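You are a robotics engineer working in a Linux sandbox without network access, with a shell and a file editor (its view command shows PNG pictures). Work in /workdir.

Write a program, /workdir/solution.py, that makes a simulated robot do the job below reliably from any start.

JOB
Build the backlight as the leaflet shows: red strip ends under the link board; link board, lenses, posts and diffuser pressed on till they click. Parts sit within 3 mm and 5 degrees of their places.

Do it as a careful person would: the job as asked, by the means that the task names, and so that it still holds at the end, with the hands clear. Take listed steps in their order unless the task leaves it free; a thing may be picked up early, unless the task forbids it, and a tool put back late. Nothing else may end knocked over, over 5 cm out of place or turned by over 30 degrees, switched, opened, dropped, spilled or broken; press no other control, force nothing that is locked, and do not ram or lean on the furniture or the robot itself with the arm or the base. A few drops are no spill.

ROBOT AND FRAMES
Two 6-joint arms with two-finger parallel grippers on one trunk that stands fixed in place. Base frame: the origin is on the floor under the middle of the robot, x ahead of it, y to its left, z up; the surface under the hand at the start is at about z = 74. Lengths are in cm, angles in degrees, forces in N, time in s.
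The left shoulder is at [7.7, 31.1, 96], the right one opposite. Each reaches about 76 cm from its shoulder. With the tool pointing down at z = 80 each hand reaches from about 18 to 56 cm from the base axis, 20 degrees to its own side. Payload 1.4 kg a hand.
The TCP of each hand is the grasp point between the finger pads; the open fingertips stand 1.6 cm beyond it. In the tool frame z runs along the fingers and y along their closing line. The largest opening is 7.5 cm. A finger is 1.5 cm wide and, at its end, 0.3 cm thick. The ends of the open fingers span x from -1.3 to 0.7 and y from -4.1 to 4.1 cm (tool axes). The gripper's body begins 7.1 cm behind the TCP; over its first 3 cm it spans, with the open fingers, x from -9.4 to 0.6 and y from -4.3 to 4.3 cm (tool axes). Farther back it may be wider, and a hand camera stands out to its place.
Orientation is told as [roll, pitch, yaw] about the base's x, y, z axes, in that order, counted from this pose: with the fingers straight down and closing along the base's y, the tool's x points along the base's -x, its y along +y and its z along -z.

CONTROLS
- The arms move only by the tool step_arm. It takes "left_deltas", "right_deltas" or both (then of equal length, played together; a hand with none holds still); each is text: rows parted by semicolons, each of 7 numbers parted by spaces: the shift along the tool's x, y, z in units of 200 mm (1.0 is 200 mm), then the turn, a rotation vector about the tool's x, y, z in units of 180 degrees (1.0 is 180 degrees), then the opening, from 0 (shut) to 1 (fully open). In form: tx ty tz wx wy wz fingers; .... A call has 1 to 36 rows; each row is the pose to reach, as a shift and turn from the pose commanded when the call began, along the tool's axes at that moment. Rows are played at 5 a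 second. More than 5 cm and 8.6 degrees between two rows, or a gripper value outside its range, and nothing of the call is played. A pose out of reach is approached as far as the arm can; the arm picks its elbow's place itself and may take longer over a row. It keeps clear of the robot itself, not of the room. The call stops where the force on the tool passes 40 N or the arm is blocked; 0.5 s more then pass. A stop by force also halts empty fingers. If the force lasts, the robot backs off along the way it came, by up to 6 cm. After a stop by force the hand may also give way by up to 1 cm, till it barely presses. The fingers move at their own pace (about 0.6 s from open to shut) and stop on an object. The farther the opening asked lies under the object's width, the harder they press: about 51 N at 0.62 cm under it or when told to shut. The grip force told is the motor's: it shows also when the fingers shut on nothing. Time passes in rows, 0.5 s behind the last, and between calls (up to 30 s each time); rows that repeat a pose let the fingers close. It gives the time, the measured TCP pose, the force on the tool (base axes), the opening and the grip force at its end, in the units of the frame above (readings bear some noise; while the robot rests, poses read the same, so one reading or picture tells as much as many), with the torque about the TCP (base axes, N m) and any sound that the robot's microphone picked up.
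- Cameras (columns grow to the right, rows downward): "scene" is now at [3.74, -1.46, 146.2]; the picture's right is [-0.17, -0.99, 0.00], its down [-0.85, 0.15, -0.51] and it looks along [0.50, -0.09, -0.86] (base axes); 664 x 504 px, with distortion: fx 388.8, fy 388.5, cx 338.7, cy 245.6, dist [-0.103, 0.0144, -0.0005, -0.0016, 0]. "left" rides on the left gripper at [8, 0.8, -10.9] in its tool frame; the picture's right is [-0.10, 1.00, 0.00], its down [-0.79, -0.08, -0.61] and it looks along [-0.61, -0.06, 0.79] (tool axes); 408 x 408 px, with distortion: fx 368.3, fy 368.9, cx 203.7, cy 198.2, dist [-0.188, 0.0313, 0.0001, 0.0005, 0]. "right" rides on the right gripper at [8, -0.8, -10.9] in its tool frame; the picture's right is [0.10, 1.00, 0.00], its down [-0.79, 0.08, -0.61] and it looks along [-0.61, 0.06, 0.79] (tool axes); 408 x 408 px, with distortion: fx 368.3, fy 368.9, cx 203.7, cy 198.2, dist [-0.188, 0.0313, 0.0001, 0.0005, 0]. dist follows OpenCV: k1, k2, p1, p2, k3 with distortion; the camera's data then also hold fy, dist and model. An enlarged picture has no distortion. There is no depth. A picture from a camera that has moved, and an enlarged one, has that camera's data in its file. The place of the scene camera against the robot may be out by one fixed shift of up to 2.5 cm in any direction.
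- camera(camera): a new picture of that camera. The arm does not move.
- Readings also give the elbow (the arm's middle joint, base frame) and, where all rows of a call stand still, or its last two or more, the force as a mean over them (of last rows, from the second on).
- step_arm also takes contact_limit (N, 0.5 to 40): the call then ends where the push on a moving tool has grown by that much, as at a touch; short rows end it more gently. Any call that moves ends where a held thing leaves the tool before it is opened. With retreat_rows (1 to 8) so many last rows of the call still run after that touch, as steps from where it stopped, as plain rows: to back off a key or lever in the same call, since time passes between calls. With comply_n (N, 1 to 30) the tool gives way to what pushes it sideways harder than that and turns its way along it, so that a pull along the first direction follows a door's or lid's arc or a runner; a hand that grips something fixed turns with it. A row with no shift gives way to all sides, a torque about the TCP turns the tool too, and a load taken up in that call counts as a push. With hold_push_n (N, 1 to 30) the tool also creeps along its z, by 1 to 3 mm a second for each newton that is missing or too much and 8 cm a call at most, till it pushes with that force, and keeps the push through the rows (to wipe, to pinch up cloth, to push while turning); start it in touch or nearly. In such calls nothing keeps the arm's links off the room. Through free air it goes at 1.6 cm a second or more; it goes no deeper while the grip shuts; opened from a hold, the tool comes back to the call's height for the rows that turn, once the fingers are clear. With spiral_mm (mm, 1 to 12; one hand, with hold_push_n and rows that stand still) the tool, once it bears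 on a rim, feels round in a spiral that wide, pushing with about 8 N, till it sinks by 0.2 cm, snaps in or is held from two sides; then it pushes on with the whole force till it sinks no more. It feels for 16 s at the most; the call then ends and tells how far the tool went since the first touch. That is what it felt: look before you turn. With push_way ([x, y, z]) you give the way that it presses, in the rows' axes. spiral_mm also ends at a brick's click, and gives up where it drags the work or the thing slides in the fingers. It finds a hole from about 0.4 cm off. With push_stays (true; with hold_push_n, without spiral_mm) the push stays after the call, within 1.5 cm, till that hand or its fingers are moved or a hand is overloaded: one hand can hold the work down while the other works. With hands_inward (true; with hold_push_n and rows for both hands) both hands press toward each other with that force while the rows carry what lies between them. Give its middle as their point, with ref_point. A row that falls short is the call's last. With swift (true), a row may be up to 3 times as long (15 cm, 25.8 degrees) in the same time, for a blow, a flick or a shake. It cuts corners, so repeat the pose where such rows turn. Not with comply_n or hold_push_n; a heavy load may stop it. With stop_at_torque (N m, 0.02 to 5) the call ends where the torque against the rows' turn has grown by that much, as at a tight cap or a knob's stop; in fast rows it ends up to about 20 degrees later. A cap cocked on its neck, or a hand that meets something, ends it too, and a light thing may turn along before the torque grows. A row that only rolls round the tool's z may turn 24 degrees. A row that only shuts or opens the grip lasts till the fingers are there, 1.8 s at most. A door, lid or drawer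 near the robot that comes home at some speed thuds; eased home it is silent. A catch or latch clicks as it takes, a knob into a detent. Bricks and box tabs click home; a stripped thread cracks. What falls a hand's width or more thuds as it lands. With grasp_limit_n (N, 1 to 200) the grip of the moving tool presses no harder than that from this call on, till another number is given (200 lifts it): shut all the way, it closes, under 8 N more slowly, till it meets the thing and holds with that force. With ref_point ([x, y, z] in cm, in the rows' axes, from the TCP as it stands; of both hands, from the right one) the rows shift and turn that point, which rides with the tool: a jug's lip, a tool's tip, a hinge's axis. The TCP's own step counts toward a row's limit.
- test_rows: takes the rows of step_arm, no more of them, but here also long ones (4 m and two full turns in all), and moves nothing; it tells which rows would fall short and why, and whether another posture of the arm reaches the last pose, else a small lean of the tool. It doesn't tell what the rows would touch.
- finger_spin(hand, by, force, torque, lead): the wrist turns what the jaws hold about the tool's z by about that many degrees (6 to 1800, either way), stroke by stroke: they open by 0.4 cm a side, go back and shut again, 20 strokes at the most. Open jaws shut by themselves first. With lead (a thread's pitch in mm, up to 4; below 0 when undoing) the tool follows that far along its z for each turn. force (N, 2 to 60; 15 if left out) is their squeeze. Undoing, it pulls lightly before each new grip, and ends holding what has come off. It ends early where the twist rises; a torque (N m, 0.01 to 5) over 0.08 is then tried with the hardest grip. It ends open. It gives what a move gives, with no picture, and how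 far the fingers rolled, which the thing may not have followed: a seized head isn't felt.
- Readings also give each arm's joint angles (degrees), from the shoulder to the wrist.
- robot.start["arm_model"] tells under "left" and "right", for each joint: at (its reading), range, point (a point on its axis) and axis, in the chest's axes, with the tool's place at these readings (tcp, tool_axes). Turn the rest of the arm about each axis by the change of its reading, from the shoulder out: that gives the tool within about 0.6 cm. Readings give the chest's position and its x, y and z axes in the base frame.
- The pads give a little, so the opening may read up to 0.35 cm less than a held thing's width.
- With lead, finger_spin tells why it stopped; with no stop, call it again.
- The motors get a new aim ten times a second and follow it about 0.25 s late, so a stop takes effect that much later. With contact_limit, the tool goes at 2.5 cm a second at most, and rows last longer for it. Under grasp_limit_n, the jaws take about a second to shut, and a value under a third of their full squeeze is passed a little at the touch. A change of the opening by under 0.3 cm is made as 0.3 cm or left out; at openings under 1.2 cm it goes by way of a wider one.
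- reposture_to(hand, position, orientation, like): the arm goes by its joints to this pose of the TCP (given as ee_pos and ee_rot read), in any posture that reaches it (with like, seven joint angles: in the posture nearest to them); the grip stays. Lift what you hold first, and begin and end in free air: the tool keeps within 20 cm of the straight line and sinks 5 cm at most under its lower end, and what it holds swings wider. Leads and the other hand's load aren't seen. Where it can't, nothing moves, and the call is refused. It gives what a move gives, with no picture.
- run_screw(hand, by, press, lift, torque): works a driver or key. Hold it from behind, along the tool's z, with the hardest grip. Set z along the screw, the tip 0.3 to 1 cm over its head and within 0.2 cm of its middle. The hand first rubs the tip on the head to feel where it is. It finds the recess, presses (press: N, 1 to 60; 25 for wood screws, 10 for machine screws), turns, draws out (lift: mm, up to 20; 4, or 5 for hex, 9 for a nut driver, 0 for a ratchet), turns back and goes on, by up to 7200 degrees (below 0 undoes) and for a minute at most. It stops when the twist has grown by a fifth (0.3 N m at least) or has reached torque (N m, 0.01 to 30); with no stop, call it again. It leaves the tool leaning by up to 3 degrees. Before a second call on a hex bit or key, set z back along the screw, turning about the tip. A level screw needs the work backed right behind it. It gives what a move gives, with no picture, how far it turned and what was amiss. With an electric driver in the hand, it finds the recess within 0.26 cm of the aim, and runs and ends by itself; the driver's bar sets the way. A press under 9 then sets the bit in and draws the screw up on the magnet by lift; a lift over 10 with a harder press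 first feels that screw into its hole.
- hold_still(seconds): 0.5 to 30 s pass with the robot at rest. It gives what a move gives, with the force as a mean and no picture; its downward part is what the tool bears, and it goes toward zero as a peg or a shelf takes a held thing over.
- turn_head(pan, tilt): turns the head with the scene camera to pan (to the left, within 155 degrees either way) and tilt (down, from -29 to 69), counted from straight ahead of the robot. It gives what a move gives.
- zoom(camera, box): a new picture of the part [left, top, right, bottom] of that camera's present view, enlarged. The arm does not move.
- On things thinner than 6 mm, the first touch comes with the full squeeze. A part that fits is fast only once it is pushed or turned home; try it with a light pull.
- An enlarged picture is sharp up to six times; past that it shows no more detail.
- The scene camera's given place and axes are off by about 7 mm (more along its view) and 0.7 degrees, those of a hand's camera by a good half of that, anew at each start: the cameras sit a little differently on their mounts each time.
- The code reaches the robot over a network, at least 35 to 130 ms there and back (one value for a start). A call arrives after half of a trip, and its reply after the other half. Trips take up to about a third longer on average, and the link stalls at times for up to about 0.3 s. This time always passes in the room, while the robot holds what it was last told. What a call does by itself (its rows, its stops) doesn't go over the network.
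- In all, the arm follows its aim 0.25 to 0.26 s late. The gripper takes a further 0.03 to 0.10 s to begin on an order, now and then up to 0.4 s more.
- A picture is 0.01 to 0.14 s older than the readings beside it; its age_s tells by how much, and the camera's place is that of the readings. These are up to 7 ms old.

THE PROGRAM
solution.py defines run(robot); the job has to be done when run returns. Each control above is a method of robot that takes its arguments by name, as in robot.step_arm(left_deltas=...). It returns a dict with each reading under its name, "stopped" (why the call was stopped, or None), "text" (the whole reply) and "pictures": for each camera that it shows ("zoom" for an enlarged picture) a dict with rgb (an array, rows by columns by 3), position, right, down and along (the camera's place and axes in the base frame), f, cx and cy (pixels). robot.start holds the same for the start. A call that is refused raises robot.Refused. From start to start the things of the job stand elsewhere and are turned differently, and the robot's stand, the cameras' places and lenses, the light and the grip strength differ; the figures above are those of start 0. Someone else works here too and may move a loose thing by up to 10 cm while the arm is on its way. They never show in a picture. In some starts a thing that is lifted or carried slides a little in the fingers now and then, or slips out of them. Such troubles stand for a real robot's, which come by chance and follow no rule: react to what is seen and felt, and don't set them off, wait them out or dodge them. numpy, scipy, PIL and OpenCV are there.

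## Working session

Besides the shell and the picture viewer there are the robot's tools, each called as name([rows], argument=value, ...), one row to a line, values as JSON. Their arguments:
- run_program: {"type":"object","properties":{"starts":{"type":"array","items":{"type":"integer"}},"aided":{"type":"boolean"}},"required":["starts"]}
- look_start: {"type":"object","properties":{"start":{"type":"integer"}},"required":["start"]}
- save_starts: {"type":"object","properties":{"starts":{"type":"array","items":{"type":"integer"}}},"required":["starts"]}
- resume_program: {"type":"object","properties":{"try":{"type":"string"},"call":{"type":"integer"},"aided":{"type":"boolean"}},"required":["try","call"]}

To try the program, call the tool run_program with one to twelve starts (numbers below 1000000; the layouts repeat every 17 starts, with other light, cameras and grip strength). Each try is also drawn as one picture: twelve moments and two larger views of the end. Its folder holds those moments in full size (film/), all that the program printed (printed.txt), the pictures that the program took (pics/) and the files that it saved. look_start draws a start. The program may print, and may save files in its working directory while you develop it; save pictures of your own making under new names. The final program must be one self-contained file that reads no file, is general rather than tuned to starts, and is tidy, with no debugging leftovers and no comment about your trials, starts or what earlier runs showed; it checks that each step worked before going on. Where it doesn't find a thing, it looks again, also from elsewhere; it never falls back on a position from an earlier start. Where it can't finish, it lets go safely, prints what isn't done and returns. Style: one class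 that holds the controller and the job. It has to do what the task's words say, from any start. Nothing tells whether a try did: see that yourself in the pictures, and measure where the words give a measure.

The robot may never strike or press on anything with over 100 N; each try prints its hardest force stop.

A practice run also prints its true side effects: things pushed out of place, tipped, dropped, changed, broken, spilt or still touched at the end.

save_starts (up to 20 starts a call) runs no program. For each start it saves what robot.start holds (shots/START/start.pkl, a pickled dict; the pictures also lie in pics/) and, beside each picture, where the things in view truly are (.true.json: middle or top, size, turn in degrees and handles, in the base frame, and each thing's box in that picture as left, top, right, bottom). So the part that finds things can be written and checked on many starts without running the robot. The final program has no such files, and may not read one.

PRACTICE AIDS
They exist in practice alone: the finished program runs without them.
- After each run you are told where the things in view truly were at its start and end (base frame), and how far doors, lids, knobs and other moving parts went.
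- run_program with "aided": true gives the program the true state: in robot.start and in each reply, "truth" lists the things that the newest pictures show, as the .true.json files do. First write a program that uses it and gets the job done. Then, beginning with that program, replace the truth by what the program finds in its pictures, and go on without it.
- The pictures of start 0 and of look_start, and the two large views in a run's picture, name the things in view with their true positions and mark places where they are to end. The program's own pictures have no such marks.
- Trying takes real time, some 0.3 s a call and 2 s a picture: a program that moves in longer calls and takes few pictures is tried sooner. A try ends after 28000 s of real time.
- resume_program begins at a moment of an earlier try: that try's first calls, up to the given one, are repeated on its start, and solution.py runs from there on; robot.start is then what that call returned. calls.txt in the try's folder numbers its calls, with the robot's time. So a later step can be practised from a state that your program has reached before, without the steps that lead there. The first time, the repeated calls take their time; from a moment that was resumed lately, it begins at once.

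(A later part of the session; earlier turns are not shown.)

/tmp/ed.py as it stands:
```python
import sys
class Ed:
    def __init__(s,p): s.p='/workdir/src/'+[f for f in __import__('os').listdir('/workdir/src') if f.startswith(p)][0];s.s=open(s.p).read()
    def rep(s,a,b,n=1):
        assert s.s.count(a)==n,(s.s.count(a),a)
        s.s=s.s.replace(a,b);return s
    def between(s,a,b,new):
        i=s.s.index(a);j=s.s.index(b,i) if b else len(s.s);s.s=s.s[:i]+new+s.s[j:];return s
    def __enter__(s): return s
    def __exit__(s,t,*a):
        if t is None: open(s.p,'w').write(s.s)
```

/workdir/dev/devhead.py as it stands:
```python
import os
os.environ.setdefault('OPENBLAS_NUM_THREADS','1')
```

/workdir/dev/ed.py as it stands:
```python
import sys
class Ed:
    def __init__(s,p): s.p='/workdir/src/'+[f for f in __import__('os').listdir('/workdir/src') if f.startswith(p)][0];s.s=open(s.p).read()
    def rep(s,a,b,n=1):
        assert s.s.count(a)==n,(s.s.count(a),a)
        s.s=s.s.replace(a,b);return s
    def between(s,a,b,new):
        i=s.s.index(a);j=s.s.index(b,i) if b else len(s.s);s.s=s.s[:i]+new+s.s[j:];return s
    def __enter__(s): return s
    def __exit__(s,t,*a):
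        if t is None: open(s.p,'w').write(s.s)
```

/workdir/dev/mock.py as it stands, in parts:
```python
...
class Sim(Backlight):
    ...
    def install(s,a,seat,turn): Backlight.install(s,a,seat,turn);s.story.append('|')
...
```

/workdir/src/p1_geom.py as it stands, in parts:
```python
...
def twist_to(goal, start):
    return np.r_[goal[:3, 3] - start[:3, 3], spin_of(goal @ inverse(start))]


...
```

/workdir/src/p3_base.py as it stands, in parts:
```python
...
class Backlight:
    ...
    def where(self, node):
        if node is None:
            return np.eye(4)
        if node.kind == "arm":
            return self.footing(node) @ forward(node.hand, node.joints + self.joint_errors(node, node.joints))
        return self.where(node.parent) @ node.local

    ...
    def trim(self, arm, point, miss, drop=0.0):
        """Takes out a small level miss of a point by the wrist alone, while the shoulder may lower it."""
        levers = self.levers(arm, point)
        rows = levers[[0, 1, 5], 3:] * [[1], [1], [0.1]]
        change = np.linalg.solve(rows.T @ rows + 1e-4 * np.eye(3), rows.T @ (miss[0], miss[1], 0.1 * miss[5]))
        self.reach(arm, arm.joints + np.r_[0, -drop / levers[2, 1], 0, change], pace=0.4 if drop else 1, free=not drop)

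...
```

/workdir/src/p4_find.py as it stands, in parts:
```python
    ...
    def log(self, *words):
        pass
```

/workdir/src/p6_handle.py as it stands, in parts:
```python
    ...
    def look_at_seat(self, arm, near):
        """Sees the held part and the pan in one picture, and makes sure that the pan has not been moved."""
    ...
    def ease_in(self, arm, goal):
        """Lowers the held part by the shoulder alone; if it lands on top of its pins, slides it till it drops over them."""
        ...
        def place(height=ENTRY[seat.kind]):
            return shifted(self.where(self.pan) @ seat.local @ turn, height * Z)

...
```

```bash
cd /workdir/dev; cat > /tmp/e.py <<'EOF'
from ed import Ed
with Ed('p6') as e:
    e.between("    def ease_in(","    def install(",'''    def ease_in(self, arm, place):
        """Lowers the held part by the shoulder alone; if it lands on top of its pins, slides it till it drops over them."""
        thing, clicks = arm.grasp.thing, self.clicks
        slide, drop = np.zeros(6), twist_to(self.where(thing), place())[2]
        for overshoot in (0.15, 0.3, 0.45, 0.6, 0):
            self.trim(arm, self.where(thing)[:3, 3], slide, drop + 0.27)
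            self.log("down", twist_to(self.where(thing), place(0)))
            self.look_at_seat(arm, near=True)
            miss, aside = self.miss(thing, place(UNPRESSED[thing.kind]), self.where(thing))
            self.log("seen down", twist_to(self.where(thing), place(0)))
            if self.clicks > clicks or np.hypot(aside, min(miss[2], 0)) < (0.5 if thing.kind == "diffuser" else 0.22):
                return
            if aside > 0.8 or miss[2] < -0.8:    # something may lie in the way
                self.up_to_date = False
                break
            slide, drop = miss * (1 + overshoot / max(aside, 0.25)), 0
        raise RuntimeError(f"the {thing.kind} came down beside its place")

''')
    e.rep("self.ease_in(arm, lambda: place(UNPRESSED[seat.kind]))","self.ease_in(arm, place)")
EOF
PYTHONPATH=. python3 /tmp/e.py; cat mock.py | head -120; cat mockall.sh; cat d3.py
```

```text
from off import *
from d3 import load
import copy
class Mock:
    Refused=KeyError
    def __init__(s,d,start):
        s.start=start;s.d=d;s.r=dict(d.reply);s.cmd={h:d.read_tool(h) for h in SIDE};s.t=0;s.calls=0;s.pics=0;s.warn=[]
    def out(s,**k):
        r=dict(s.r,time_s=s.t,stopped=None,heard=None,text="",**k);return r
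    def step_arm(s,**k):
        (key,txt),=k.items();h=key[:-7];rows=np.array([[float(x) for x in r.split()] for r in txt.split(';')]);prev=s.cmd[h];a=s.d.arms[h]
        assert len(rows)<=36
        for r in rows:
            T=s.cmd[h]@pose(r[:3]*20,spin(r[3:6]*180));st=inverse(prev)@T
            if norm(st[:3,3])>5 or norm(spin_of(st))>8.6: raise KeyError('row too long %s %s'%(norm(st[:3,3]),norm(spin_of(st))))
            j=solve_joints(h,T)
            if joint_margin(j)<0: s.warn.append('limit %s %s'%(h,j))
            W=s.d.footing(a)@forward(h,j+s.d.joint_errors(a,j))
            if hits_plate(shifted(W,.4*X)[None],s.d.bulk(a))[0]: s.warn.append('plate %s %s'%(h,W[:3,3]))
            if not s.d.pushing and clearance(s.d.ground+(s.d.ground<75)*-5,W,s.d.bulk(a))<0: s.warn.append('tall %s %s'%(h,W[:3,3]))
            prev=T
        s.cmd[h]=T;s.t+=len(rows)/5+.7;s.calls+=1
        j=solve_joints(h,T)
        if not s.d.pushing: s.r[h+'_ee_pos']=T[:3,3];s.r[h+'_ee_rot']=Rotation.from_matrix(T[:3,:3]@DOWN).as_euler('xyz',degrees=True)
        w=rows[-1,6]*7.5;s.r[h+'_width']=max(w,s.d.between.get(h,0)-.1)
        r=s.out()
        if s.d.pushing>10: r['heard']='snap'
        return r
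    def turn_head(s,**k): return s.out()
class Sim(Backlight):
    pushing=0;between={}
    def survey(s): 
        for a in s.arms.values(): s.park(a)
        s.up_to_date=True;s.robot.pics+=6;return False
    def snap(s,*a): s.robot.pics+=1
    def take_in(s,p,*b): return s.things()
    def observe(s,*a,**k): return True
    def compare(s,*a,**k): return None
    def view_of_pan(s): return None
    def inspect(s): pass
    def rummage(s,*a): pass
    def peer(s,*a): pass
    def push(s,a,f,rows=3):
        s.pushing=f+1e-3;Backlight.push(s,a,f,rows);s.pushing=0
    def lower(s,a,p,d): Backlight.lower(s,a,p,d-.25)
    def pick(s,g): s.between={g.arm.hand:g.width};s.story.append('%s%s%.0f%s'%(g.thing.kind[0],g.arm.hand[0].upper(),g.effort,'t'*int(g.thin)));Backlight.pick(s,g)
    def let_go(s,a,g): Backlight.let_go(s,a,g);s.between={}
    def put_down(s,a,p): s.story.append('v%d@%.1f'%(p.flips,carry(p.rest,SHAPES[a.grasp.thing.kind].corners)[:,2].min()-74));Backlight.put_down(s,a,p)
    def drag(s,p):
        W=s.where(p.thing);s.story.append('DRAG');Backlight.drag(s,p);s.new_thing(p.thing.kind,shifted(W,DRAG*p.way),[.1]*6)
    def note(s,t): s.story.append('<%s>'%t)
    def install(s,a,seat,turn): Backlight.install(s,a,seat,turn);s.story.append('|')
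def loadc(run_,st):
    f='/tmp/surv_%d_%d.pk'%(run_,st)
    if not os.path.exists(f):
        d,T=load(run_,st);d.survey();del d.park;start=d.robot.start;d.robot=None;d.numbers=None;pickle.dump((d.__dict__,start),open(f,'wb'))
    D,start=pickle.load(open(f,'rb'));d=Sim.__new__(Sim);d.__dict__.update(D);d.numbers=itertools.count(1000);d.robot=Mock(d,start);d.story=[]
    for a in d.arms.values(): a.trail*=0;a.aim=a.joints
    return d
if __name__=='__main__':
  for a in sys.argv[2:]:
    run_,ss=a.split(':')
    for s in map(int,ss.split(',')):
        d=loadc(int(run_),s)
        if sys.argv[1]=='v': d.log=lambda *a:print('     ',*map(fmt,a))
        t0=time.time();d.build();R=d.robot
        print(s,'cpu %.0f t %.0f calls %d pics %d'%(time.time()-t0,R.t,R.calls,R.pics),' '.join(d.story),len(R.warn),R.warn[:1],flush=True)
cd /workdir/dev; python3 mock.py q 8:1,7,8,12 9:15 > /tmp/r1.txt 2>&1 & python3 mock.py q 9:0,3,5,9,10,13 > /tmp/r2.txt 2>&1; wait; cat /tmp/r1.txt /tmp/r2.txt | sed -E 's/(<[^>]*> )\1+/\1.. /g' | cut -c1-${1:-420}
from off import *
class Replay:
    """feeds stored tiles to survey()"""
    Refused=KeyError
    def __init__(s,start,tiles): s.start=start;s.tiles=list(tiles);s.k=0
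    def zoom(s,**k): s.k+=1;return {'pictures':{'zoom':s.tiles[(s.k-1)%len(s.tiles)]}}
def load(run,s):
    if run==8:
        L=pickle.load(open(rundir(8,s)+'/log.pkl','rb'));L=[('start',{},L[0])]+L[1];i=[k for k,e in enumerate(L) if e[0]=='camera'][0];Z_=L[i+1:i+6]
    else:
        L=readlog(run,s);i=[k for k,e in enumerate(L) if e[0]=='zoom' and e[1].get('camera')=='scene'][0]-1;Z_=L[i+1:i+7]
    T={}
    for e in L[i:i+7]:
        for t in truth(e[2]): T[(t['name'],tuple(t['centre']))]=t
    last=[e[2] for e in L[:i+1] if 'left_ee_pos' in e[2]][-1]
    st=L[0][2] if L[0][0]=='start' else pickle.load(open('/workdir/shots/%d/start.pkl'%(s%17),'rb'))
    d=Backlight(Replay(st,[e[2]['pictures']['zoom'] for e in Z_]));d.reply=last;d.park=lambda a:None
    for h,a in d.arms.items(): a.joints=solve_joints(h,d.read_tool(h))
    return d,list(T.values())
def check(d,T):
    T=[t for t in T if t['name'] in NAMES];pan=[t for t in T if 'pan' in t['name']][0]
    M=true_pose(pan)@inverse(d.where(d.pan));used=set();o=[]
    for n in d.things(*NAMES.values()):
        W=M@d.where(n);c=SHAPES[n.kind].corners;mid=carry(W,(c.min(0)+c.max(0))/2)
        k=int(np.argmin([norm(mid-t['centre'])+9*(NAMES[t['name']]!=n.kind) for t in T]));t=T[k];e=mid-t['centre'];tilt=angle(W[:3,2],Z);used.add(k)
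        ax=angle(W[:3,2],true_pose(t)[:3,2]) if t['tilt'] in(0,90) and n.kind!='board' else abs(tilt-t['tilt'])
        if n.kind=='pan': continue
        if norm(e)>.6 or ax>5 or abs(e[2])>.15: o.append('%s %s err %s tilt %.0f/%d ax %.0f'%(n.kind,t['centre'],e,tilt,t['tilt'],ax))
    o+=['MISSING %s %s'%(t['name'],t['centre']) for k,t in enumerate(T) if k not in used]
    print('   ',{k:d.missing(k) for k in COUNT if d.missing(k)},'\n     '.join(o))
if __name__=='__main__':
  for a in sys.argv[2:]:
    run_,ss=a.split(':')
    for s in map(int,ss.split(',')):
        d,T=load(int(run_),s)
        if sys.argv[1]=='v': d.log=lambda *a:print('     ',*map(fmt,a))
        t0=time.time();d.survey();print(s,'%.1fs'%(time.time()-t0));check(d,T)
```

```bash
cd /workdir; ls; wc -l src/*; cat dev/mk.sh; cat dev/mockall.sh
```

```text
__pycache__
dev
pics
runs
shots
solution.py
src
start0
   488 src/p1_geom.py
   327 src/p2_models.py
   416 src/p3_base.py
   264 src/p4_find.py
   135 src/p5_plan.py
   274 src/p6_handle.py
   137 src/p7_job.py
  2041 total
#!/bin/bash
cd /workdir; cat dev/devhead.py src/p[0-9]*.py dev/devlib.py "${@/#/dev/}" > solution.py; python3 -m py_compile solution.py
cd /workdir/dev; python3 mock.py q 8:1,7,8,12 9:15 > /tmp/r1.txt 2>&1 & python3 mock.py q 9:0,3,5,9,10,13 > /tmp/r2.txt 2>&1; wait; cat /tmp/r1.txt /tmp/r2.txt | sed -E 's/(<[^>]*> )\1+/\1.. /g' | cut -c1-${1:-420}
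```

```bash
cd /workdir; cat src/p1*; cat src/p2*
```

```text
"""Builds the backlight of the leaflet with two soft arms and three cameras.

Lengths are in cm, angles in degrees, forces in N; a pose is a 4 x 4 matrix.
"""
import functools
import itertools
from types import SimpleNamespace as Record

import cv2
import numpy as np
from scipy.optimize import linprog
from scipy.spatial.transform import Rotation

cv2.setNumThreads(1)

# ---------------------------------------------------------------- geometry

X, Y, Z = np.eye(3)
DOWN = np.diag([-1.0, 1.0, -1.0])


def spin(vector):
    """Rotation matrix of a rotation vector in degrees."""
    return cv2.Rodrigues(np.radians(np.asarray(vector, float)))[0]


def spin_of(matrix):
    return Rotation.from_matrix(matrix[:3, :3]).as_rotvec(degrees=True)


def pose(place=(0, 0, 0), axes=np.eye(3)):
    matrix = np.eye(4)
    matrix[:3, :3], matrix[:3, 3] = axes, place
    return matrix


def inverse(matrix):
    return pose(-matrix[:3, 3] @ matrix[:3, :3], matrix[:3, :3].T)


def carry(matrix, points):
    return np.asarray(points, float) @ matrix[:3, :3].T + matrix[:3, 3]


def carry_each(matrices, points):
    return points @ np.swapaxes(matrices[..., :3, :3], -1, -2) + matrices[..., None, :3, 3]


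def nudged(matrix, twist):
    """The pose shifted, and turned about its own origin, along its parent's axes."""
    return pose(matrix[:3, 3] + twist[:3], spin(twist[3:]) @ matrix[:3, :3])


def twist_to(goal, start):
    return np.r_[goal[:3, 3] - start[:3, 3], spin_of(goal @ inverse(start))]


def shifted(matrices, shifts):
    moved = np.array(matrices)
    moved[..., :3, 3] += shifts
    return moved


def norm(vectors):
    return np.linalg.norm(vectors, axis=-1)


def unit(vectors):
    return vectors / (norm(vectors)[..., None] + 1e-12)


def angle(a, b):
    return np.degrees(np.arccos(np.clip(unit(a) @ unit(b), -1, 1)))


def heading(vector):
    return np.degrees(np.arctan2(vector[1], vector[0]))


def swing(a, b):
    """The smallest rotation that takes direction a to direction b."""
    return spin(unit(np.cross(a, b) + 1e-9 * X) * angle(a, b))


def twist_columns(axes, origin, point):
    """Shift of a point and turn, for one degree about each of the axes (rows)."""
    return np.hstack([np.radians(np.cross(axes, point - origin)), axes]).T


# ---------------------------------------------------------------- the arms

SIDE = {"left": -1, "right": 1}
JOINT_LOW = np.array([-148, -88, 17, -88, 2, -118.0])
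JOINT_HIGH = np.array([173, 118, 175, 88, 178, 118.0])
UPPER_ARM, FOREARM, WRIST, HAND = 26.4, np.array([24.5, 0, 6]), 7.4, np.array([-4.4, 0, -16.63])


def shoulder(hand):
    return np.array([6.0, -30.0 * SIDE[hand], 96.0])


def linkage(hand, joints):
    """A point on each joint's axis, the axes, and the tool's pose."""
    side = SIDE[hand]
    base = spin(side * joints[0] * Z)
    upper = base @ spin(joints[1] * Y)
    fore = upper @ spin((joints[2] - 90) * Y)
    wrist = fore @ spin((joints[3] - 90) * Y)
    tool = wrist @ spin(side * (90 - joints[4]) * X) @ spin(-side * joints[5] * Z)
    points = np.cumsum([shoulder(hand), 2 * base[:, 0], UPPER_ARM * upper[:, 2], fore @ FOREARM,
                        -WRIST * wrist[:, 2], np.zeros(3)], axis=0)
    axes = np.array([side * Z, base[:, 1], base[:, 1], base[:, 1], -side * wrist[:, 0], -side * tool[:, 2]])
    return points, axes, pose(points[-1] + tool @ HAND, tool @ DOWN)


def forward(hand, joints):
    return linkage(hand, joints)[2]


def solve_joints(hand, tools):
    """Joint angles for one tool pose or many; out of reach the elbow comes out under its limit."""
    side = SIDE[hand]
    axes = tools[..., :3, :3] @ DOWN
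    x, y, z = np.moveaxis(tools[..., :3, 3] - axes @ HAND - shoulder(hand), -1, 0)
    azimuth = np.arctan2(y, x)
    cos, sin = np.cos(azimuth)[..., None], np.sin(azimuth)[..., None]
    ahead = cos * axes[..., 0, :] + sin * axes[..., 1, :]
    across = cos * axes[..., 1, :] - sin * axes[..., 0, :]
    pitch = np.arctan2(ahead[..., 2], axes[..., 2, 2])
    lean = -np.arcsin(np.clip(across[..., 2], -1, 1))
    roll = np.arctan2(across[..., 0], across[..., 1])
    out, up = np.hypot(x, y) - 2 + WRIST * np.sin(pitch), z + WRIST * np.cos(pitch)
    fore = norm(FOREARM)
    bend = np.arccos(np.clip((out ** 2 + up ** 2 - UPPER_ARM ** 2 - fore ** 2) / (2 * UPPER_ARM * fore), -1, 1))
    second = np.arctan2(out, up) - np.arctan2(fore * np.sin(bend), UPPER_ARM + fore * np.cos(bend))
    third = bend + np.arctan2(FOREARM[2], FOREARM[0])
    return np.degrees(np.stack([side * azimuth, second, third, pitch + np.pi - second - third,
                                np.pi / 2 - side * lean, -side * roll], axis=-1))


def joint_margin(joints):
    return np.minimum(joints - JOINT_LOW, JOINT_HIGH - joints).min(axis=-1)


def weight_torques(hand, joints):
    """Rough torque of the arm's own weight about each joint, in N m."""
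    points, axes, tool = linkage(hand, joints)
    middles = [*(points[1:4] + points[2:5]) / 2, tool[:3, 3] - 11 * tool[:3, 2]]
    torques = np.zeros(6)
    for middle, mass, joints_above in zip(middles, (1.5, 1.0, 0.4, 0.8), (2, 3, 4, 6)):
        arms = np.cross(middle - points[:joints_above], -Z)
        torques[:joints_above] += 0.0981 * mass * (arms * axes[:joints_above]).sum(axis=1)
    return torques


# ---------------------------------------------------------------- shapes

# How the logarithm of red, green and blue grows outward across a solid's outline.
ANY, DARK, BLACK, LIGHT = (0, 0, 0), (0.58, 0.58, 0.58), (-0.1, 0.4, 0.9), (-0.9, -0.4, 0)
YELLOW, RED, GREEN = (-0.5, -0.3, 0.8), (-0.8, 0.5, 0.3), (0.6, -1.0, 0.35)


def solid(lower, upper, shade=None, creases=0.0, shortest=0.0, step=0.3):
    """A convex body between two rings of corners, with sample points on its edges.

    Without a shade it only hides what lies behind it. Creases is how much its inner edges count.
    """
    lower, upper = np.array(lower, float), np.array(upper, float)
    count = len(lower)
    middle = (lower.mean(axis=0) + upper.mean(axis=0)) / 2
    next_lower, next_upper = np.roll(lower, -1, axis=0), np.roll(upper, -1, axis=0)
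    normals = unit(np.vstack([np.cross(next_upper - lower, upper - next_lower)]
                             + [np.cross(ring[1] - ring[0], ring[2] - ring[1]) for ring in (lower, upper)]))
    anchors = np.vstack([lower, lower[0], upper[0]])
    normals *= np.sign(((anchors - middle) * normals).sum(axis=1))[:, None]
    rows = []
    for i in range(count if shade else 0):
        for a, b, face, sharp in ((lower[i], next_lower[i], count, creases),
                                  (upper[i], next_upper[i], count + 1, creases),
                                  (lower[i], upper[i], (i - 1) % count, creases * (count == 4))):
            length = norm(b - a)
            pieces = int(length / step + 0.987) if length > shortest else 0
            for k in range(pieces):
                rows.append([*(a + (b - a) * (k + 0.5) / pieces), *((b - a) / length),
                             *normals[i], *normals[face], *shade, sharp])
    corners = np.vstack([lower, upper])
    return Record(edges=np.array(rows).reshape(-1, 16), normals=normals, offsets=(corners @ normals.T).max(axis=0),
                  corners=corners, middle=middle, radius=norm(corners - middle).max())


def box(xs, ys, zs, *style, **options):
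    rings = [[(xs[i], ys[j], z) for i, j in ((0, 0), (1, 0), (1, 1), (0, 1))] for z in zs]
    return solid(*rings, *style, **options)


def cone(x, y, zs, radii, *style, sides=14, **options):
    turns = np.arange(sides) * 2 * np.pi / sides
    rings = [np.c_[x + r * np.cos(turns), y + r * np.sin(turns), np.full(sides, z)] for z, r in zip(zs, radii)]
    return solid(*rings, *style, **options)


def peg(x, y, zs, radii, shade):
    """A cylinder with a tapering tip."""
    stem, tip = cone(x, y, zs[:2], radii[:1] * 2, shade), cone(x, y, zs[1:], radii, shade)
    tip.edges = tip.edges[tip.edges[:, 2] > zs[1] + 0.01]
    return [stem, tip]


def span(middle, half):
    return middle - half, middle + half


def shape(solids):
    """Solids taken together: their edges and corners, points all over them, their middle and their reach."""
    edges, corners = np.vstack([s.edges for s in solids]), np.vstack([s.corners for s in solids])
    points = np.vstack([corners, edges[:, :3], edges[::3, :3] * (0.5, 0.5, 1)])
    return Record(solids=solids, edges=edges, corners=corners, points=points, middle=corners.mean(axis=0),
                  radius=norm(corners).max())


def hidden_by(body, eye, points):
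    """Which points the solids of a shape hide from the eye (all in the shape's frame)."""
    sights = eye - points
    lengths = norm(sights)
    sights = sights / lengths[:, None]
    hidden = np.zeros(len(points), bool)
    for piece in body.solids:
        near = np.flatnonzero(norm(np.cross(piece.middle - points, sights)) < piece.radius)
        if not len(near):
            continue
        room = piece.offsets - 0.012 - points[near] @ piece.normals.T
        rate = sights[near] @ piece.normals.T
        rate[abs(rate) < 1e-9] = 1e-9
        enter = np.where(rate < 0, room / rate, 0).max(axis=1)
        leave = np.where(rate > 0, room / rate, lengths[near, None]).min(axis=1)
        hidden[near] |= leave > np.maximum(enter, 0)
    return hidden


# ---------------------------------------------------------------- pictures

BLOOM = 0.2    # pixels by which a bright area spreads into a dark one


def prepare(picture):
    """A picture with its lens data, and the logarithm of its colours for finding edges."""
    axes = np.array([picture["right"], picture["down"], picture["along"]], float).T
    u, _, v = np.linalg.svd(axes)
    rgb = np.asarray(picture["rgb"], np.float32)
    smooth = cv2.GaussianBlur(rgb, (0, 0), 0.6) + 40
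    seen = np.pad(np.ones(np.array(rgb.shape[:2]) - 8, bool), 4)
    return Record(rgb=rgb, smooth=smooth, tone=np.log(smooth), seen=seen, told=pose(picture["position"], u @ v),
                  focal=np.array([picture["f"], picture.get("fy", picture["f"])]),
                  centre=np.array([picture["cx"], picture["cy"]]), size=np.array(rgb.shape[1::-1]),
                  dist=np.array(picture.get("dist", np.zeros(5)), float))


def project(picture, points):
    """Pixels of points given in the camera's frame."""
    limit = 1.2 if picture.dist.any() else 8
    flat = np.clip(points[..., :2] / np.maximum(points[..., 2:], 0.1), -limit, limit)
    x, y = flat[..., 0], flat[..., 1]
    k1, k2, p1, p2, _ = picture.dist
    r2 = x * x + y * y
    gain = 1 + k1 * r2 + k2 * r2 * r2
    bent = np.stack([x * gain + 2 * p1 * x * y + p2 * (r2 + 2 * x * x),
                     y * gain + p1 * (r2 + 2 * y * y) + 2 * p2 * x * y], axis=-1)
    return bent * picture.focal + picture.centre


def inside(picture, pixels):
    columns, rows = np.moveaxis(np.clip(pixels, 0, picture.size - 1).astype(int), -1, 0)
    return picture.seen[rows, columns]


def paint(mask, picture, body, where, swell=0):
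    """Marks the pixels that a shape covers; where is its pose in the camera's frame."""
    for piece in body.solids:
        corners = carry(where, piece.corners)
        hull = cv2.convexHull(np.rint(project(picture, corners)).astype(np.int32))
        if corners[:, 2].max() > 0:
            cv2.fillConvexPoly(mask, hull, 1)
            cv2.polylines(mask, [hull], True, 1, 2 * int(swell) + 1)
    return mask


def disc(diameter):
    return cv2.getStructuringElement(cv2.MORPH_ELLIPSE, (int(diameter) | 1,) * 2)


def sample(image, pixels):
    return cv2.remap(image, pixels.astype(np.float32), None, cv2.INTER_LINEAR, borderMode=cv2.BORDER_REPLICATE)


def outline(picture, camera, body, where, screens):
    """The visible edge points of a shape: pixels, outward normals, shades, and their motion per twist."""
    eye = carry(inverse(where), camera[:3, 3])
    edges = body.edges
    sight = unit(eye - edges[:, :3])
    first, second = (sight * edges[:, 6:9]).sum(axis=1), (sight * edges[:, 9:12]).sum(axis=1)
    rim = (first > 0) != (second > 0)
    index = np.flatnonzero(rim | ((np.minimum(first, second) > 0.2) & (edges[:, 15] > 0)))
    view = inverse(camera)
    index = index[inside(picture, project(picture, carry(view @ where, edges[index, :3])))]
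    for screen, place in [(body, where), *screens]:
        back = inverse(place)
        index = index[~hidden_by(screen, carry(back, camera[:3, 3]), carry(back @ where, edges[index, :3]))]
    edges, rim = edges[index], rim[index]
    points = carry(where, edges[:, :3])
    pixels = project(picture, carry(view, points))
    slope = np.stack([project(picture, carry(view, points + 0.01 * axis)) - pixels for axis in (X, Y, Z)], -1) * 100
    tangent = unit(np.einsum("nij,nj->ni", slope, edges[:, 3:6] @ where[:3, :3].T))
    normal = tangent[:, ::-1] * (1, -1)
    outward = np.einsum("nij,nj->ni", slope, (edges[:, 6:9] + edges[:, 9:12]) @ where[:3, :3].T)
    normal *= np.where((normal * outward).sum(axis=1) < 0, -1, 1)[:, None]
    turning = np.radians(np.cross((points - where[:3, 3])[:, None], slope))
    return Record(index=index, pixels=pixels, normal=normal, shade=edges[:, 12:15] * rim[:, None],
                  weight=np.maximum(rim, edges[:, 15]), motion=np.concatenate([slope, turning], axis=2))


def rough_match(picture, line, spread):
    """Best twist on a lattice over the likely ones, and the spread that the lattice leaves."""
    pick = np.unique(np.linspace(0, len(line.pixels) - 1, 140).astype(int))
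    pixels, normal, shade, motion = line.pixels[pick], line.normal[pick], line.shade[pick], line.motion[pick]
    root = np.linalg.cholesky(spread + 1e-10 * np.eye(6))
    power, ways = np.linalg.eigh(root.T @ np.einsum("nij,nik->jk", motion, motion) @ root / len(pick))
    reach, ways = np.sqrt(np.maximum(power, 1e-9)), root @ ways
    step = 1.5
    while np.prod(2 * (3 * reach / step + 0.3).astype(int) + 1.0) > 14000:
        step *= 1.15
    counts = (3 * reach / step + 0.3).astype(int)
    lattice = np.stack(np.meshgrid(*[np.arange(-n, n + 1) * step / r for n, r in zip(counts, reach)]), -1).reshape(-1, 6)
    lattice = lattice[norm(lattice) < 3.3]
    twists = lattice @ ways.T
    spots = pixels.astype(np.float32) + (twists @ motion.reshape(-1, 6).T).astype(np.float32).reshape(len(twists), -1, 2)
    cell = max(1.0, 0.6 * step)
    low = np.clip(spots.min(axis=(0, 1)), 0, picture.size - 2) - cell
    cells = ((np.clip(spots.max(axis=(0, 1)), 1, picture.size) - low) / cell).astype(int) + 3
    cell, cells = (cell, cells) if cells.prod() < 20000 else (2 * cell, cells // 2 + 2)
    grid = low + cell * np.stack(np.meshgrid(np.arange(cells[0]), np.arange(cells[1])), -1)
    (left, top), (right, bottom) = np.maximum(low - 2 * step, 0).astype(int), (grid[-1, -1] + 2 * step).astype(int)
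    smooth = sample(cv2.GaussianBlur(picture.tone[top:bottom, left:right], (0, 0), 0.5 * step), grid - (left, top))
    down, right = (g.reshape(-1, 3) * max(step, 2.5) / cell for g in np.gradient(smooth, axis=(0, 1)))
< truncated lines 344-547 >
...       cone(0, 0, (0.82, 1.05), (0.87, 0.5), sides=12)])


def post_shape():
    tip = cone(0, 0, (1.2, 2.7), (0.45, 0.15), ANY, step=0.15)
    tip.edges = tip.edges[tip.edges[:, 2] > 1.21]
    return shape([cone(0, 0, (0, 1.2), (0.655, 0.655), ANY, creases=1.0, sides=24, step=0.15), tip])


def diffuser_shape():
    return shape([box(span(0, 12.74), span(0, 7.74), (1.09, 1.1), LIGHT, step=0.7), box(span(0, 13), span(0, 8), (0.9, 1.09))]
                 + [box(xs, ys, (0, 2), DARK, shortest=5, step=0.7) for xs, ys in frame_sides(27.8, 17.8, 1.16)])


def finger_shape(side):
    """One finger, with the origin on the tool's z axis when it is shut."""
    def ring(z, back, thickness, front=0.67):
        return [(front, 0, z), (front, side * thickness, z), (back, side * 0.6 * thickness, z), (back, 0, z)]
    end = solid(ring(-0.8, -2.43, 0.68), ring(FINGER_TIP, -0.5, 0.27), DARK, step=0.12)
    end.edges = end.edges[end.edges[:, 2] > -0.7]
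    return shape([end, solid(ring(-7.5, -8, 3.7, 0.75), ring(-0.7, -2.5, 0.75, 0.75))])


RACK = [(span(-9.6, 0.6), span(0, 5)), (span(9.6, 0.6), span(0, 5)), (span(0, 9), span(0, 0.4))]
SHAPES = {"pan": pan_shape(), "strip": strip_shape(), "board": board_shape(), "lens": lens_shape(),
          "post": post_shape(), "diffuser": diffuser_shape(),
          "mat": shape([box(span(0, 12.5), span(0, 7.5), (0, MAT_TOP), BLACK, shortest=5, step=0.7)]),
          "rack": shape([box(*bar, (0, top), YELLOW, shortest=1.3, step=0.45) for bar, top in zip(RACK, (1.2, 1.2, 0.4))])}
COUNT = {"pan": 1, "diffuser": 1, "mat": 1, "rack": 1, "strip": 2, "board": 1, "lens": 8, "post": 3}
# The larger things as seen from above: at what height, and which colours fill which rectangles.
PATTERNS = {"pan": (2, [("light", [(span(0, 13.2), span(0, 8.2))])]),
            "diffuser": (1.3, [("white", [(span(0, 12.6), span(0, 7.6))])]),
            "mat": (0.6, [("dark", [(span(0, 12.5), span(0, 7.5))])]),
            "rack": (0.9, [("wood", RACK)]),
            "strip": (0.2, [("white", [((-10, 11.5), span(0, 0.8))]), ("red", [(span(-10.75, 0.6), span(0, 0.7))])]),
            "board": (0.3, [("green", [(span(0, 0.7), span(y, 1.1)) for y in (-2.1, 2.1)])])}
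FINGERS = {side: finger_shape(side) for side in (1, -1)}
PALM = shape([box((-9.4, 1.2), span(0, 12), (-10, -6.3))])
GRIPPER = shape([box((-10, 1.2), span(0, 6.4), (-25, -6.6)), box((1, 10), span(0, 3), (-14, -9))])
LIMBS = [shape([box(span(0, 5.5), span(0, 5.5), (-5, length + 5))]) for length in (UPPER_ARM, norm(FOREARM), WRIST)]
PAN_MOUTH = shape([box(span(0, 13.5), span(0, 8.5), (PAN_TOP - 0.01, PAN_TOP))])
PLATE = shape([box((-17, 14.6), span(0, 42), (88, 91))])


def right_way_up(picture, camera, where):
    """Whether a lens shows its dark hole just when its pose says so."""
    face = carry(where, 0.5 * Z) + 0.45 * Z
    rings = face + np.array([0.2, 0.65])[:, None, None] * turns(15)[:, :3, 0]
    inner, outer = np.median(sample(picture.smooth, project(picture, carry(inverse(camera), rings)))[..., 1], axis=1)
    return abs(where[2, 2]) < 0.8 or (inner < 0.86 * outer) == (where[2, 2] < 0)


def seats():
    """The leaflet's steps: each part's kind and its place in the pan's frame."""
    steps = [("strip", (0, side * RIB_Y, RIB_TOP)) for side in (1, -1)] + [("board", (SOCKET_X, 0, SOCKET_TOP))]
    steps += [("lens", (x, side * RIB_Y, RIB_TOP + STRIP_TOP)) for side in (1, -1) for x in LEDS]
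    steps += [("post", (x, 0, PAN_FLOOR)) for x in POST_PINS] + [("diffuser", (0, 0, PAN_TOP - 0.9))]
    return [Record(kind=kind, local=pose(place), thing=None) for kind, place in steps]


@functools.lru_cache(maxsize=None)
def turns(step):
    return np.array([pose(axes=spin(degrees * Z)) for degrees in range(0, 360, step)])


SYMMETRY = {"strip": turns(360), "board": turns(180), "diffuser": turns(180), "lens": turns(15), "post": turns(15)}
ROUND = {"lens": (0.9, 0.82, 1.05), "post": (0.65, 1.2, 2.7)}    # radius, height of the cylinder, whole height
# From what tilt a part that is let go falls safely upright, onto its side, or upside down.
SAFE_TILT = {"strip": (45, 0, 0), "board": (42, 15, 0), "diffuser": (5, 0, 0), "lens": (36, 14, 14), "post": (24, 13, 0)}
# How high over its seat a part begins to be guided, how high it stays till it is pressed, and how hard that may take.
ENTRY = {"strip": 0.5, "board": 0.5, "lens": 0.28, "post": 0.55, "diffuser": 0.75}
UNPRESSED = {"strip": 0.08, "board": 0.18, "lens": 0.16, "post": 0.16, "diffuser": 0.2}
PUSH = {"strip": 5, "board": 34, "lens": 18, "post": 30, "diffuser": 5}


# ---------------------------------------------------------------- heights

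CELL, MAP_CORNER, MAP_SIZE = 0.2, np.array([0.0, -90.0]), np.array([480, 900])


def cell_of(points):
    return np.clip(np.rint((points[..., :2] - MAP_CORNER) / CELL).astype(int), 0, MAP_SIZE - 1)


def height_at(heights, points):
    cells = cell_of(points)
    return heights[cells[..., 0], cells[..., 1]]


def stamp(heights, body, where, margin=0.1):
    """Raises a map of heights to the top of a shape."""
    for piece in body.solids:
        corners = carry(where, piece.corners)
        low, high = cell_of(corners.min(axis=0) - margin), cell_of(corners.max(axis=0) + margin) + 1
        normals = piece.normals @ where[:3, :3].T
        spots = MAP_CORNER + CELL * np.moveaxis(np.mgrid[low[0]:high[0], low[1]:high[1]], 0, -1)
        room = piece.offsets + normals @ where[:3, 3] + margin * norm(normals[:, :2]) - spots @ normals[:, :2].T
        rise = np.where(abs(normals[:, 2]) < 1e-6, 1e-6, normals[:, 2])
        top = np.minimum((room / rise)[..., rise > 0].min(axis=-1), corners[:, 2].max())
        patch = heights[low[0]:high[0], low[1]:high[1]]
        patch[:] = np.where(top >= (room / rise)[..., rise < 0].max(axis=-1), np.maximum(patch, top), patch)
    return heights


def clearance(heights, tools, points):
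    """How far points that ride with each tool pose stay above the heights."""
    spots = carry_each(tools, points)
    return (spots[..., 2] - height_at(heights, spots)).min(axis=-1)


def beds(kind, places, heights):
    """How high a part would lie at each place, lengthwise along its x; infinite where it would not lie safely."""
    width, length = np.sort(abs(SHAPES[kind].corners[:, :2]).max(axis=0)) + 1.4
    xs = np.arange(-length, length, CELL if kind == "strip" else 0.6)
    under = np.array([height_at(heights, carry_each(places, xs[:, None] * X + y * Y))
                      for y in np.linspace(-width, width, int(2 * width) + 1)])
    level = under.max(axis=(0, 2))
    borne = under > level[:, None] - 0.08
    if kind == "strip":    # it may bridge two edges
        safe = np.all([borne[..., abs(xs - end) < 3].any(axis=2) for end in (-7.3, 7.3)], axis=(0, 1))
    else:
        safe = borne.all(axis=(0, 2)) & (abs(abs(level - TABLE - MAT_TOP / 2) - MAT_TOP / 2) < 0.1)
    return np.where(safe & (level < TABLE + PAN_TOP + 0.2), level, np.inf)


def settle(body, where, heights):
    """Lowers a shape onto the heights and lets it tip, with its middle kept over one spot."""
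    for _ in range(3):
        middle = carry(where, body.middle)
        points = carry(where, body.points) - middle
        needs = height_at(heights, middle + points) - points[:, 2]
        level, *slope = linprog((1, 0, 0), -np.c_[np.ones(len(points)), points[:, :2]], -needs,
                                bounds=[(None, None), (-0.3, 0.3), (-0.3, 0.3)]).x
        axes = swing(Z, np.array([-slope[0], -slope[1], 1])) @ where[:3, :3]
        where = pose((*middle[:2], level) - axes @ body.middle, axes)
        if norm(slope) < 0.15:
            break
    return where


# ---------------------------------------------------------------- grasps

@functools.lru_cache(maxsize=None)
def finger_points(opening, closed=None):
    """Points round both fingers, with room to spare that grows away from their tips."""
    points = []
    for back in (0, 0.3, 0.7, 1.2, 1.8, 2.4, 3.3, 4.3, 5.5, 7, 8.7):
        spare = 0.1 * back
        outer = opening / 2 + np.interp(back, (0, 2.4, 8.7), (0.35, 0.85, 3.0)) + spare
        points += [(x, side * y, FINGER_TIP - back) for side in (1, -1)
                   for x in np.linspace(0.67 + spare, -0.5 - 0.8 * back - spare, 4)
                   for y in np.linspace((closed or opening) / 2 + 0.15, outer, 3)]
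    return np.array(points)


BODY_POINTS = np.array([*itertools.product(np.linspace(-10, 1.2, 9), np.linspace(-5, 5, 9), (-6.6,)),
                        *itertools.product(np.linspace(2, 9.8, 5), np.linspace(-2.8, 2.8, 5), (-9.2, -12.8)),
                        *itertools.product((-10, -4, 1.2), (-6.4, 0, 6.4), (-10, -13, -16, -19, -22))])


def hand_points(opening, closed=None):
    return np.vstack([finger_points(opening, closed), BODY_POINTS])


def hits_plate(tools, points):
    """Whether points that ride with each tool pose come near the plate that the arms stand on."""
    x, y, z = np.moveaxis(carry_each(tools, points), -1, 0)
    spare = np.where((points[:, 0] > 1.5) & (points[:, 2] < -9), 0.8, 2.3)    # the camera may come nearer than the rest
    return ((x < 14.6 + spare) & (abs(y) < 43.5) & (abs(z - 89.7) < 2 + spare)).any(axis=-1)


def leaning_pad(lean):
    """A tool that closes along y and leans about it, with the lowest part of its pads at the origin."""
    axes = spin(-lean * Y) @ DOWN
    mix = np.stack(np.meshgrid(np.linspace(0, 1, 41), np.linspace(0, 1, 41)), -1).reshape(-1, 2, 1)
    flat = ((PAD[0] + mix[:, 0] * (PAD[1] - PAD[0])) * (1 - mix[:, 1])
            + (PAD[3] + mix[:, 0] * (PAD[2] - PAD[3])) * mix[:, 1])
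    spots = np.insert(flat, 1, 0, axis=1) @ axes.T
    lowest = spots[:, 2].min()
    return pose((-np.average(spots[:, 0], weights=np.maximum(lowest + 0.5 - spots[:, 2], 0)), 0, -lowest), axes)


LEANING_PADS = np.array([leaning_pad(lean) for lean in range(-48, 79, 6)])


def handles(kind, where):
    """Where a part can be pinched, in its own frame.

    Each handle is the point for the lowest part of the pads, the closing line, the way
    up, the width, how far above the point the pads may stay, and a cost.
    """
    up = where[2, :3]
    if kind in ROUND:
        radius, height, whole = ROUND[kind]
        level = unit(np.cross(up, Z) + 1e-6 * X)
        if abs(up[2]) > 0.7:
            point, up = (0.17 * Z, Z) if up[2] > 0 else ((height + 0.05) * Z, -Z)
            return [(point, spin(degrees * Z) @ level, up, 2 * radius, 0.22, 0) for degrees in range(0, 180, 15)]
        side = np.cross(Z, level)
        return [(height / 2 * Z - (radius - 0.17) * up, level, up, 2 * radius, 0.18, 0),
                (whole / 2 * Z - (radius - 0.17) * side, Z, side, whole, 0.1, 5)]
    if kind == "strip":
        return ([((x, 0, -0.37), Y, Z, 1.8, 0.4, (x / 4) ** 2) for x in np.arange(-7.5, 8, 1.5)]
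                + [((-10.76, y, 0.27), X, Z, 1.28, 0.06, 8 + 4 * abs(y)) for y in (0, -0.35, 0.35)])
    if kind == "board":
        side = X * np.sign(up[0] + 1e-6)
        return [handle for y in (0, -4.18, 4.18) for handle in
                [((0, y, 0.15), X, Z, 1.6, 0.25, abs(y)), ((0, y, 0.55) - 0.6 * side, Z, side, 1.1, 0.25, 2 + abs(y))]
                + [((x, y, 0.4), Y, Z, 1.72, 0.12, 3 + abs(y) + 4 * abs(x)) for x in (0, -0.35, 0.35)]]
    return ([((x, y, 1.25), Y, Z, 1.16, 0.2, abs(x) / 3) for x in (0, -4, 4, -8, 8) for y in (-8.32, 8.32)]
            + [((x, y, 1.25), X, Z, 1.16, 0.2, 2 + abs(y) / 3) for y in (0, -4, 4) for x in (-13.32, 13.32)])


def grasps(kind, where, heights):
    """All tool poses that can pinch a part among the heights round it."""
    found, all_heights = [], stamp(heights.copy(), SHAPES[kind], where)
    for point, line, up, width, slack, cost in handles(kind, where):
        slant = abs(where[2, :3] @ line)
        if slant > 0.3:
            continue
        tools = np.concatenate([where @ pose(point, np.array([np.cross(way, up), way, up]).T) @ LEANING_PADS
                                for way in (line, -line)])
        tools = tools[(tools[:, 2, 2] < -0.6) & (clearance(all_heights, tools, BODY_POINTS) > 0.3)]
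        for extra, aside, squeeze in ((1.4, 0, 0), (0.8, 0, 1), (0.45, 0, 3), (0.6, 0.3, 6), (0.6, -0.3, 6)):
            moved = shifted(tools, aside * where[:3, :3] @ np.cross(line, up))
            rises = np.maximum(0.02 - clearance(heights, moved, finger_points(width + extra, width)), 0)
            fits = rises <= slack
            found += [Record(hold=inverse(where) @ shifted(tool, rise * Z), width=width, opening=width + extra,
                             cost=cost + squeeze + 3 * rise + 6 * slant, thin=rise > 0.25)
                      for tool, rise in zip(moved[fits], rises[fits])]
            tools = tools[~fits]
    return found


def poises(kind, hold, opening):
    """Ways to set a held part down at the origin, lengthwise along x: the tool's pose, the part's pose at rest, a cost."""
    body, found = SHAPES[kind], []
    for lean in range(-36, 49, 6):
        leaning = pose(axes=spin(-lean * Y) @ DOWN) @ inverse(hold)
        up = leaning[2, :3]
        stable = [Z, unit(up * (1, kind in ROUND, 0) + 1e-6 * X), -Z]
        for flips, (way, limit) in enumerate(zip(stable, SAFE_TILT[kind])):
            part = pose(axes=spin(np.clip(90 - angle(leaning[:3, :3] @ way, Y), -12, 12) * X)) @ leaning
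            tilt = angle(part[2, :3], way)
            if tilt >= limit:
                continue
            corners = carry(part, body.corners)
            foot = corners[corners[:, 2].argmin()]
            rest = pose(foot, swing(part[:3, :3] @ way, Z)) @ pose(-foot) @ part
            lowest = min(foot[2], carry(part @ hold, hand_points(opening))[:, 2].min() - 0.03)
            rest[2, 3] += lowest - carry(rest, body.corners)[:, 2].min()
            middle = carry(rest, body.middle)
            fall = carry(part, body.middle)[2] - middle[2]
            if fall < 0.75:
                lengthwise = heading(rest[:3, int(kind == "board")])
                origin = pose(axes=spin(-lengthwise * Z)) @ pose((-middle[0], -middle[1], -lowest))
                found.append(Record(tool=origin @ part @ hold, rest=origin @ rest, flips=flips,
                                    cost=16 * flips + 3 * (tilt / limit) ** 2 + 6 * max(fall, 0)))
    return sorted(found, key=lambda poise: poise.cost)


def strain(hand, joints, tools):
    """A cost for each posture: infinite out of reach, high near a joint's limit or at a steep lean."""
    margin = joint_margin(joints)
    cost = (np.degrees(np.arccos(np.clip(-tools[..., 2, 2], -1, 1))) / 22) ** 2 + (joints[..., 5] / 90) ** 2
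    cost += 12 / np.maximum(margin + 1, 0.1) + (np.maximum(joints[..., 0] - 50, 0) / 12) ** 2
    cost += (np.maximum(58 - joints[..., 2], 0) / 18) ** 2    # a stretched arm is hard to set finely
    cost += (np.maximum(joints[..., 2] - 148, 0) / 3) ** 2    # a folded one comes near itself
    return np.where((margin > 1.5) & (joints[..., 0] < 75) & (SIDE[hand] * tools[..., 1, 3] < 24), cost, np.inf)
```

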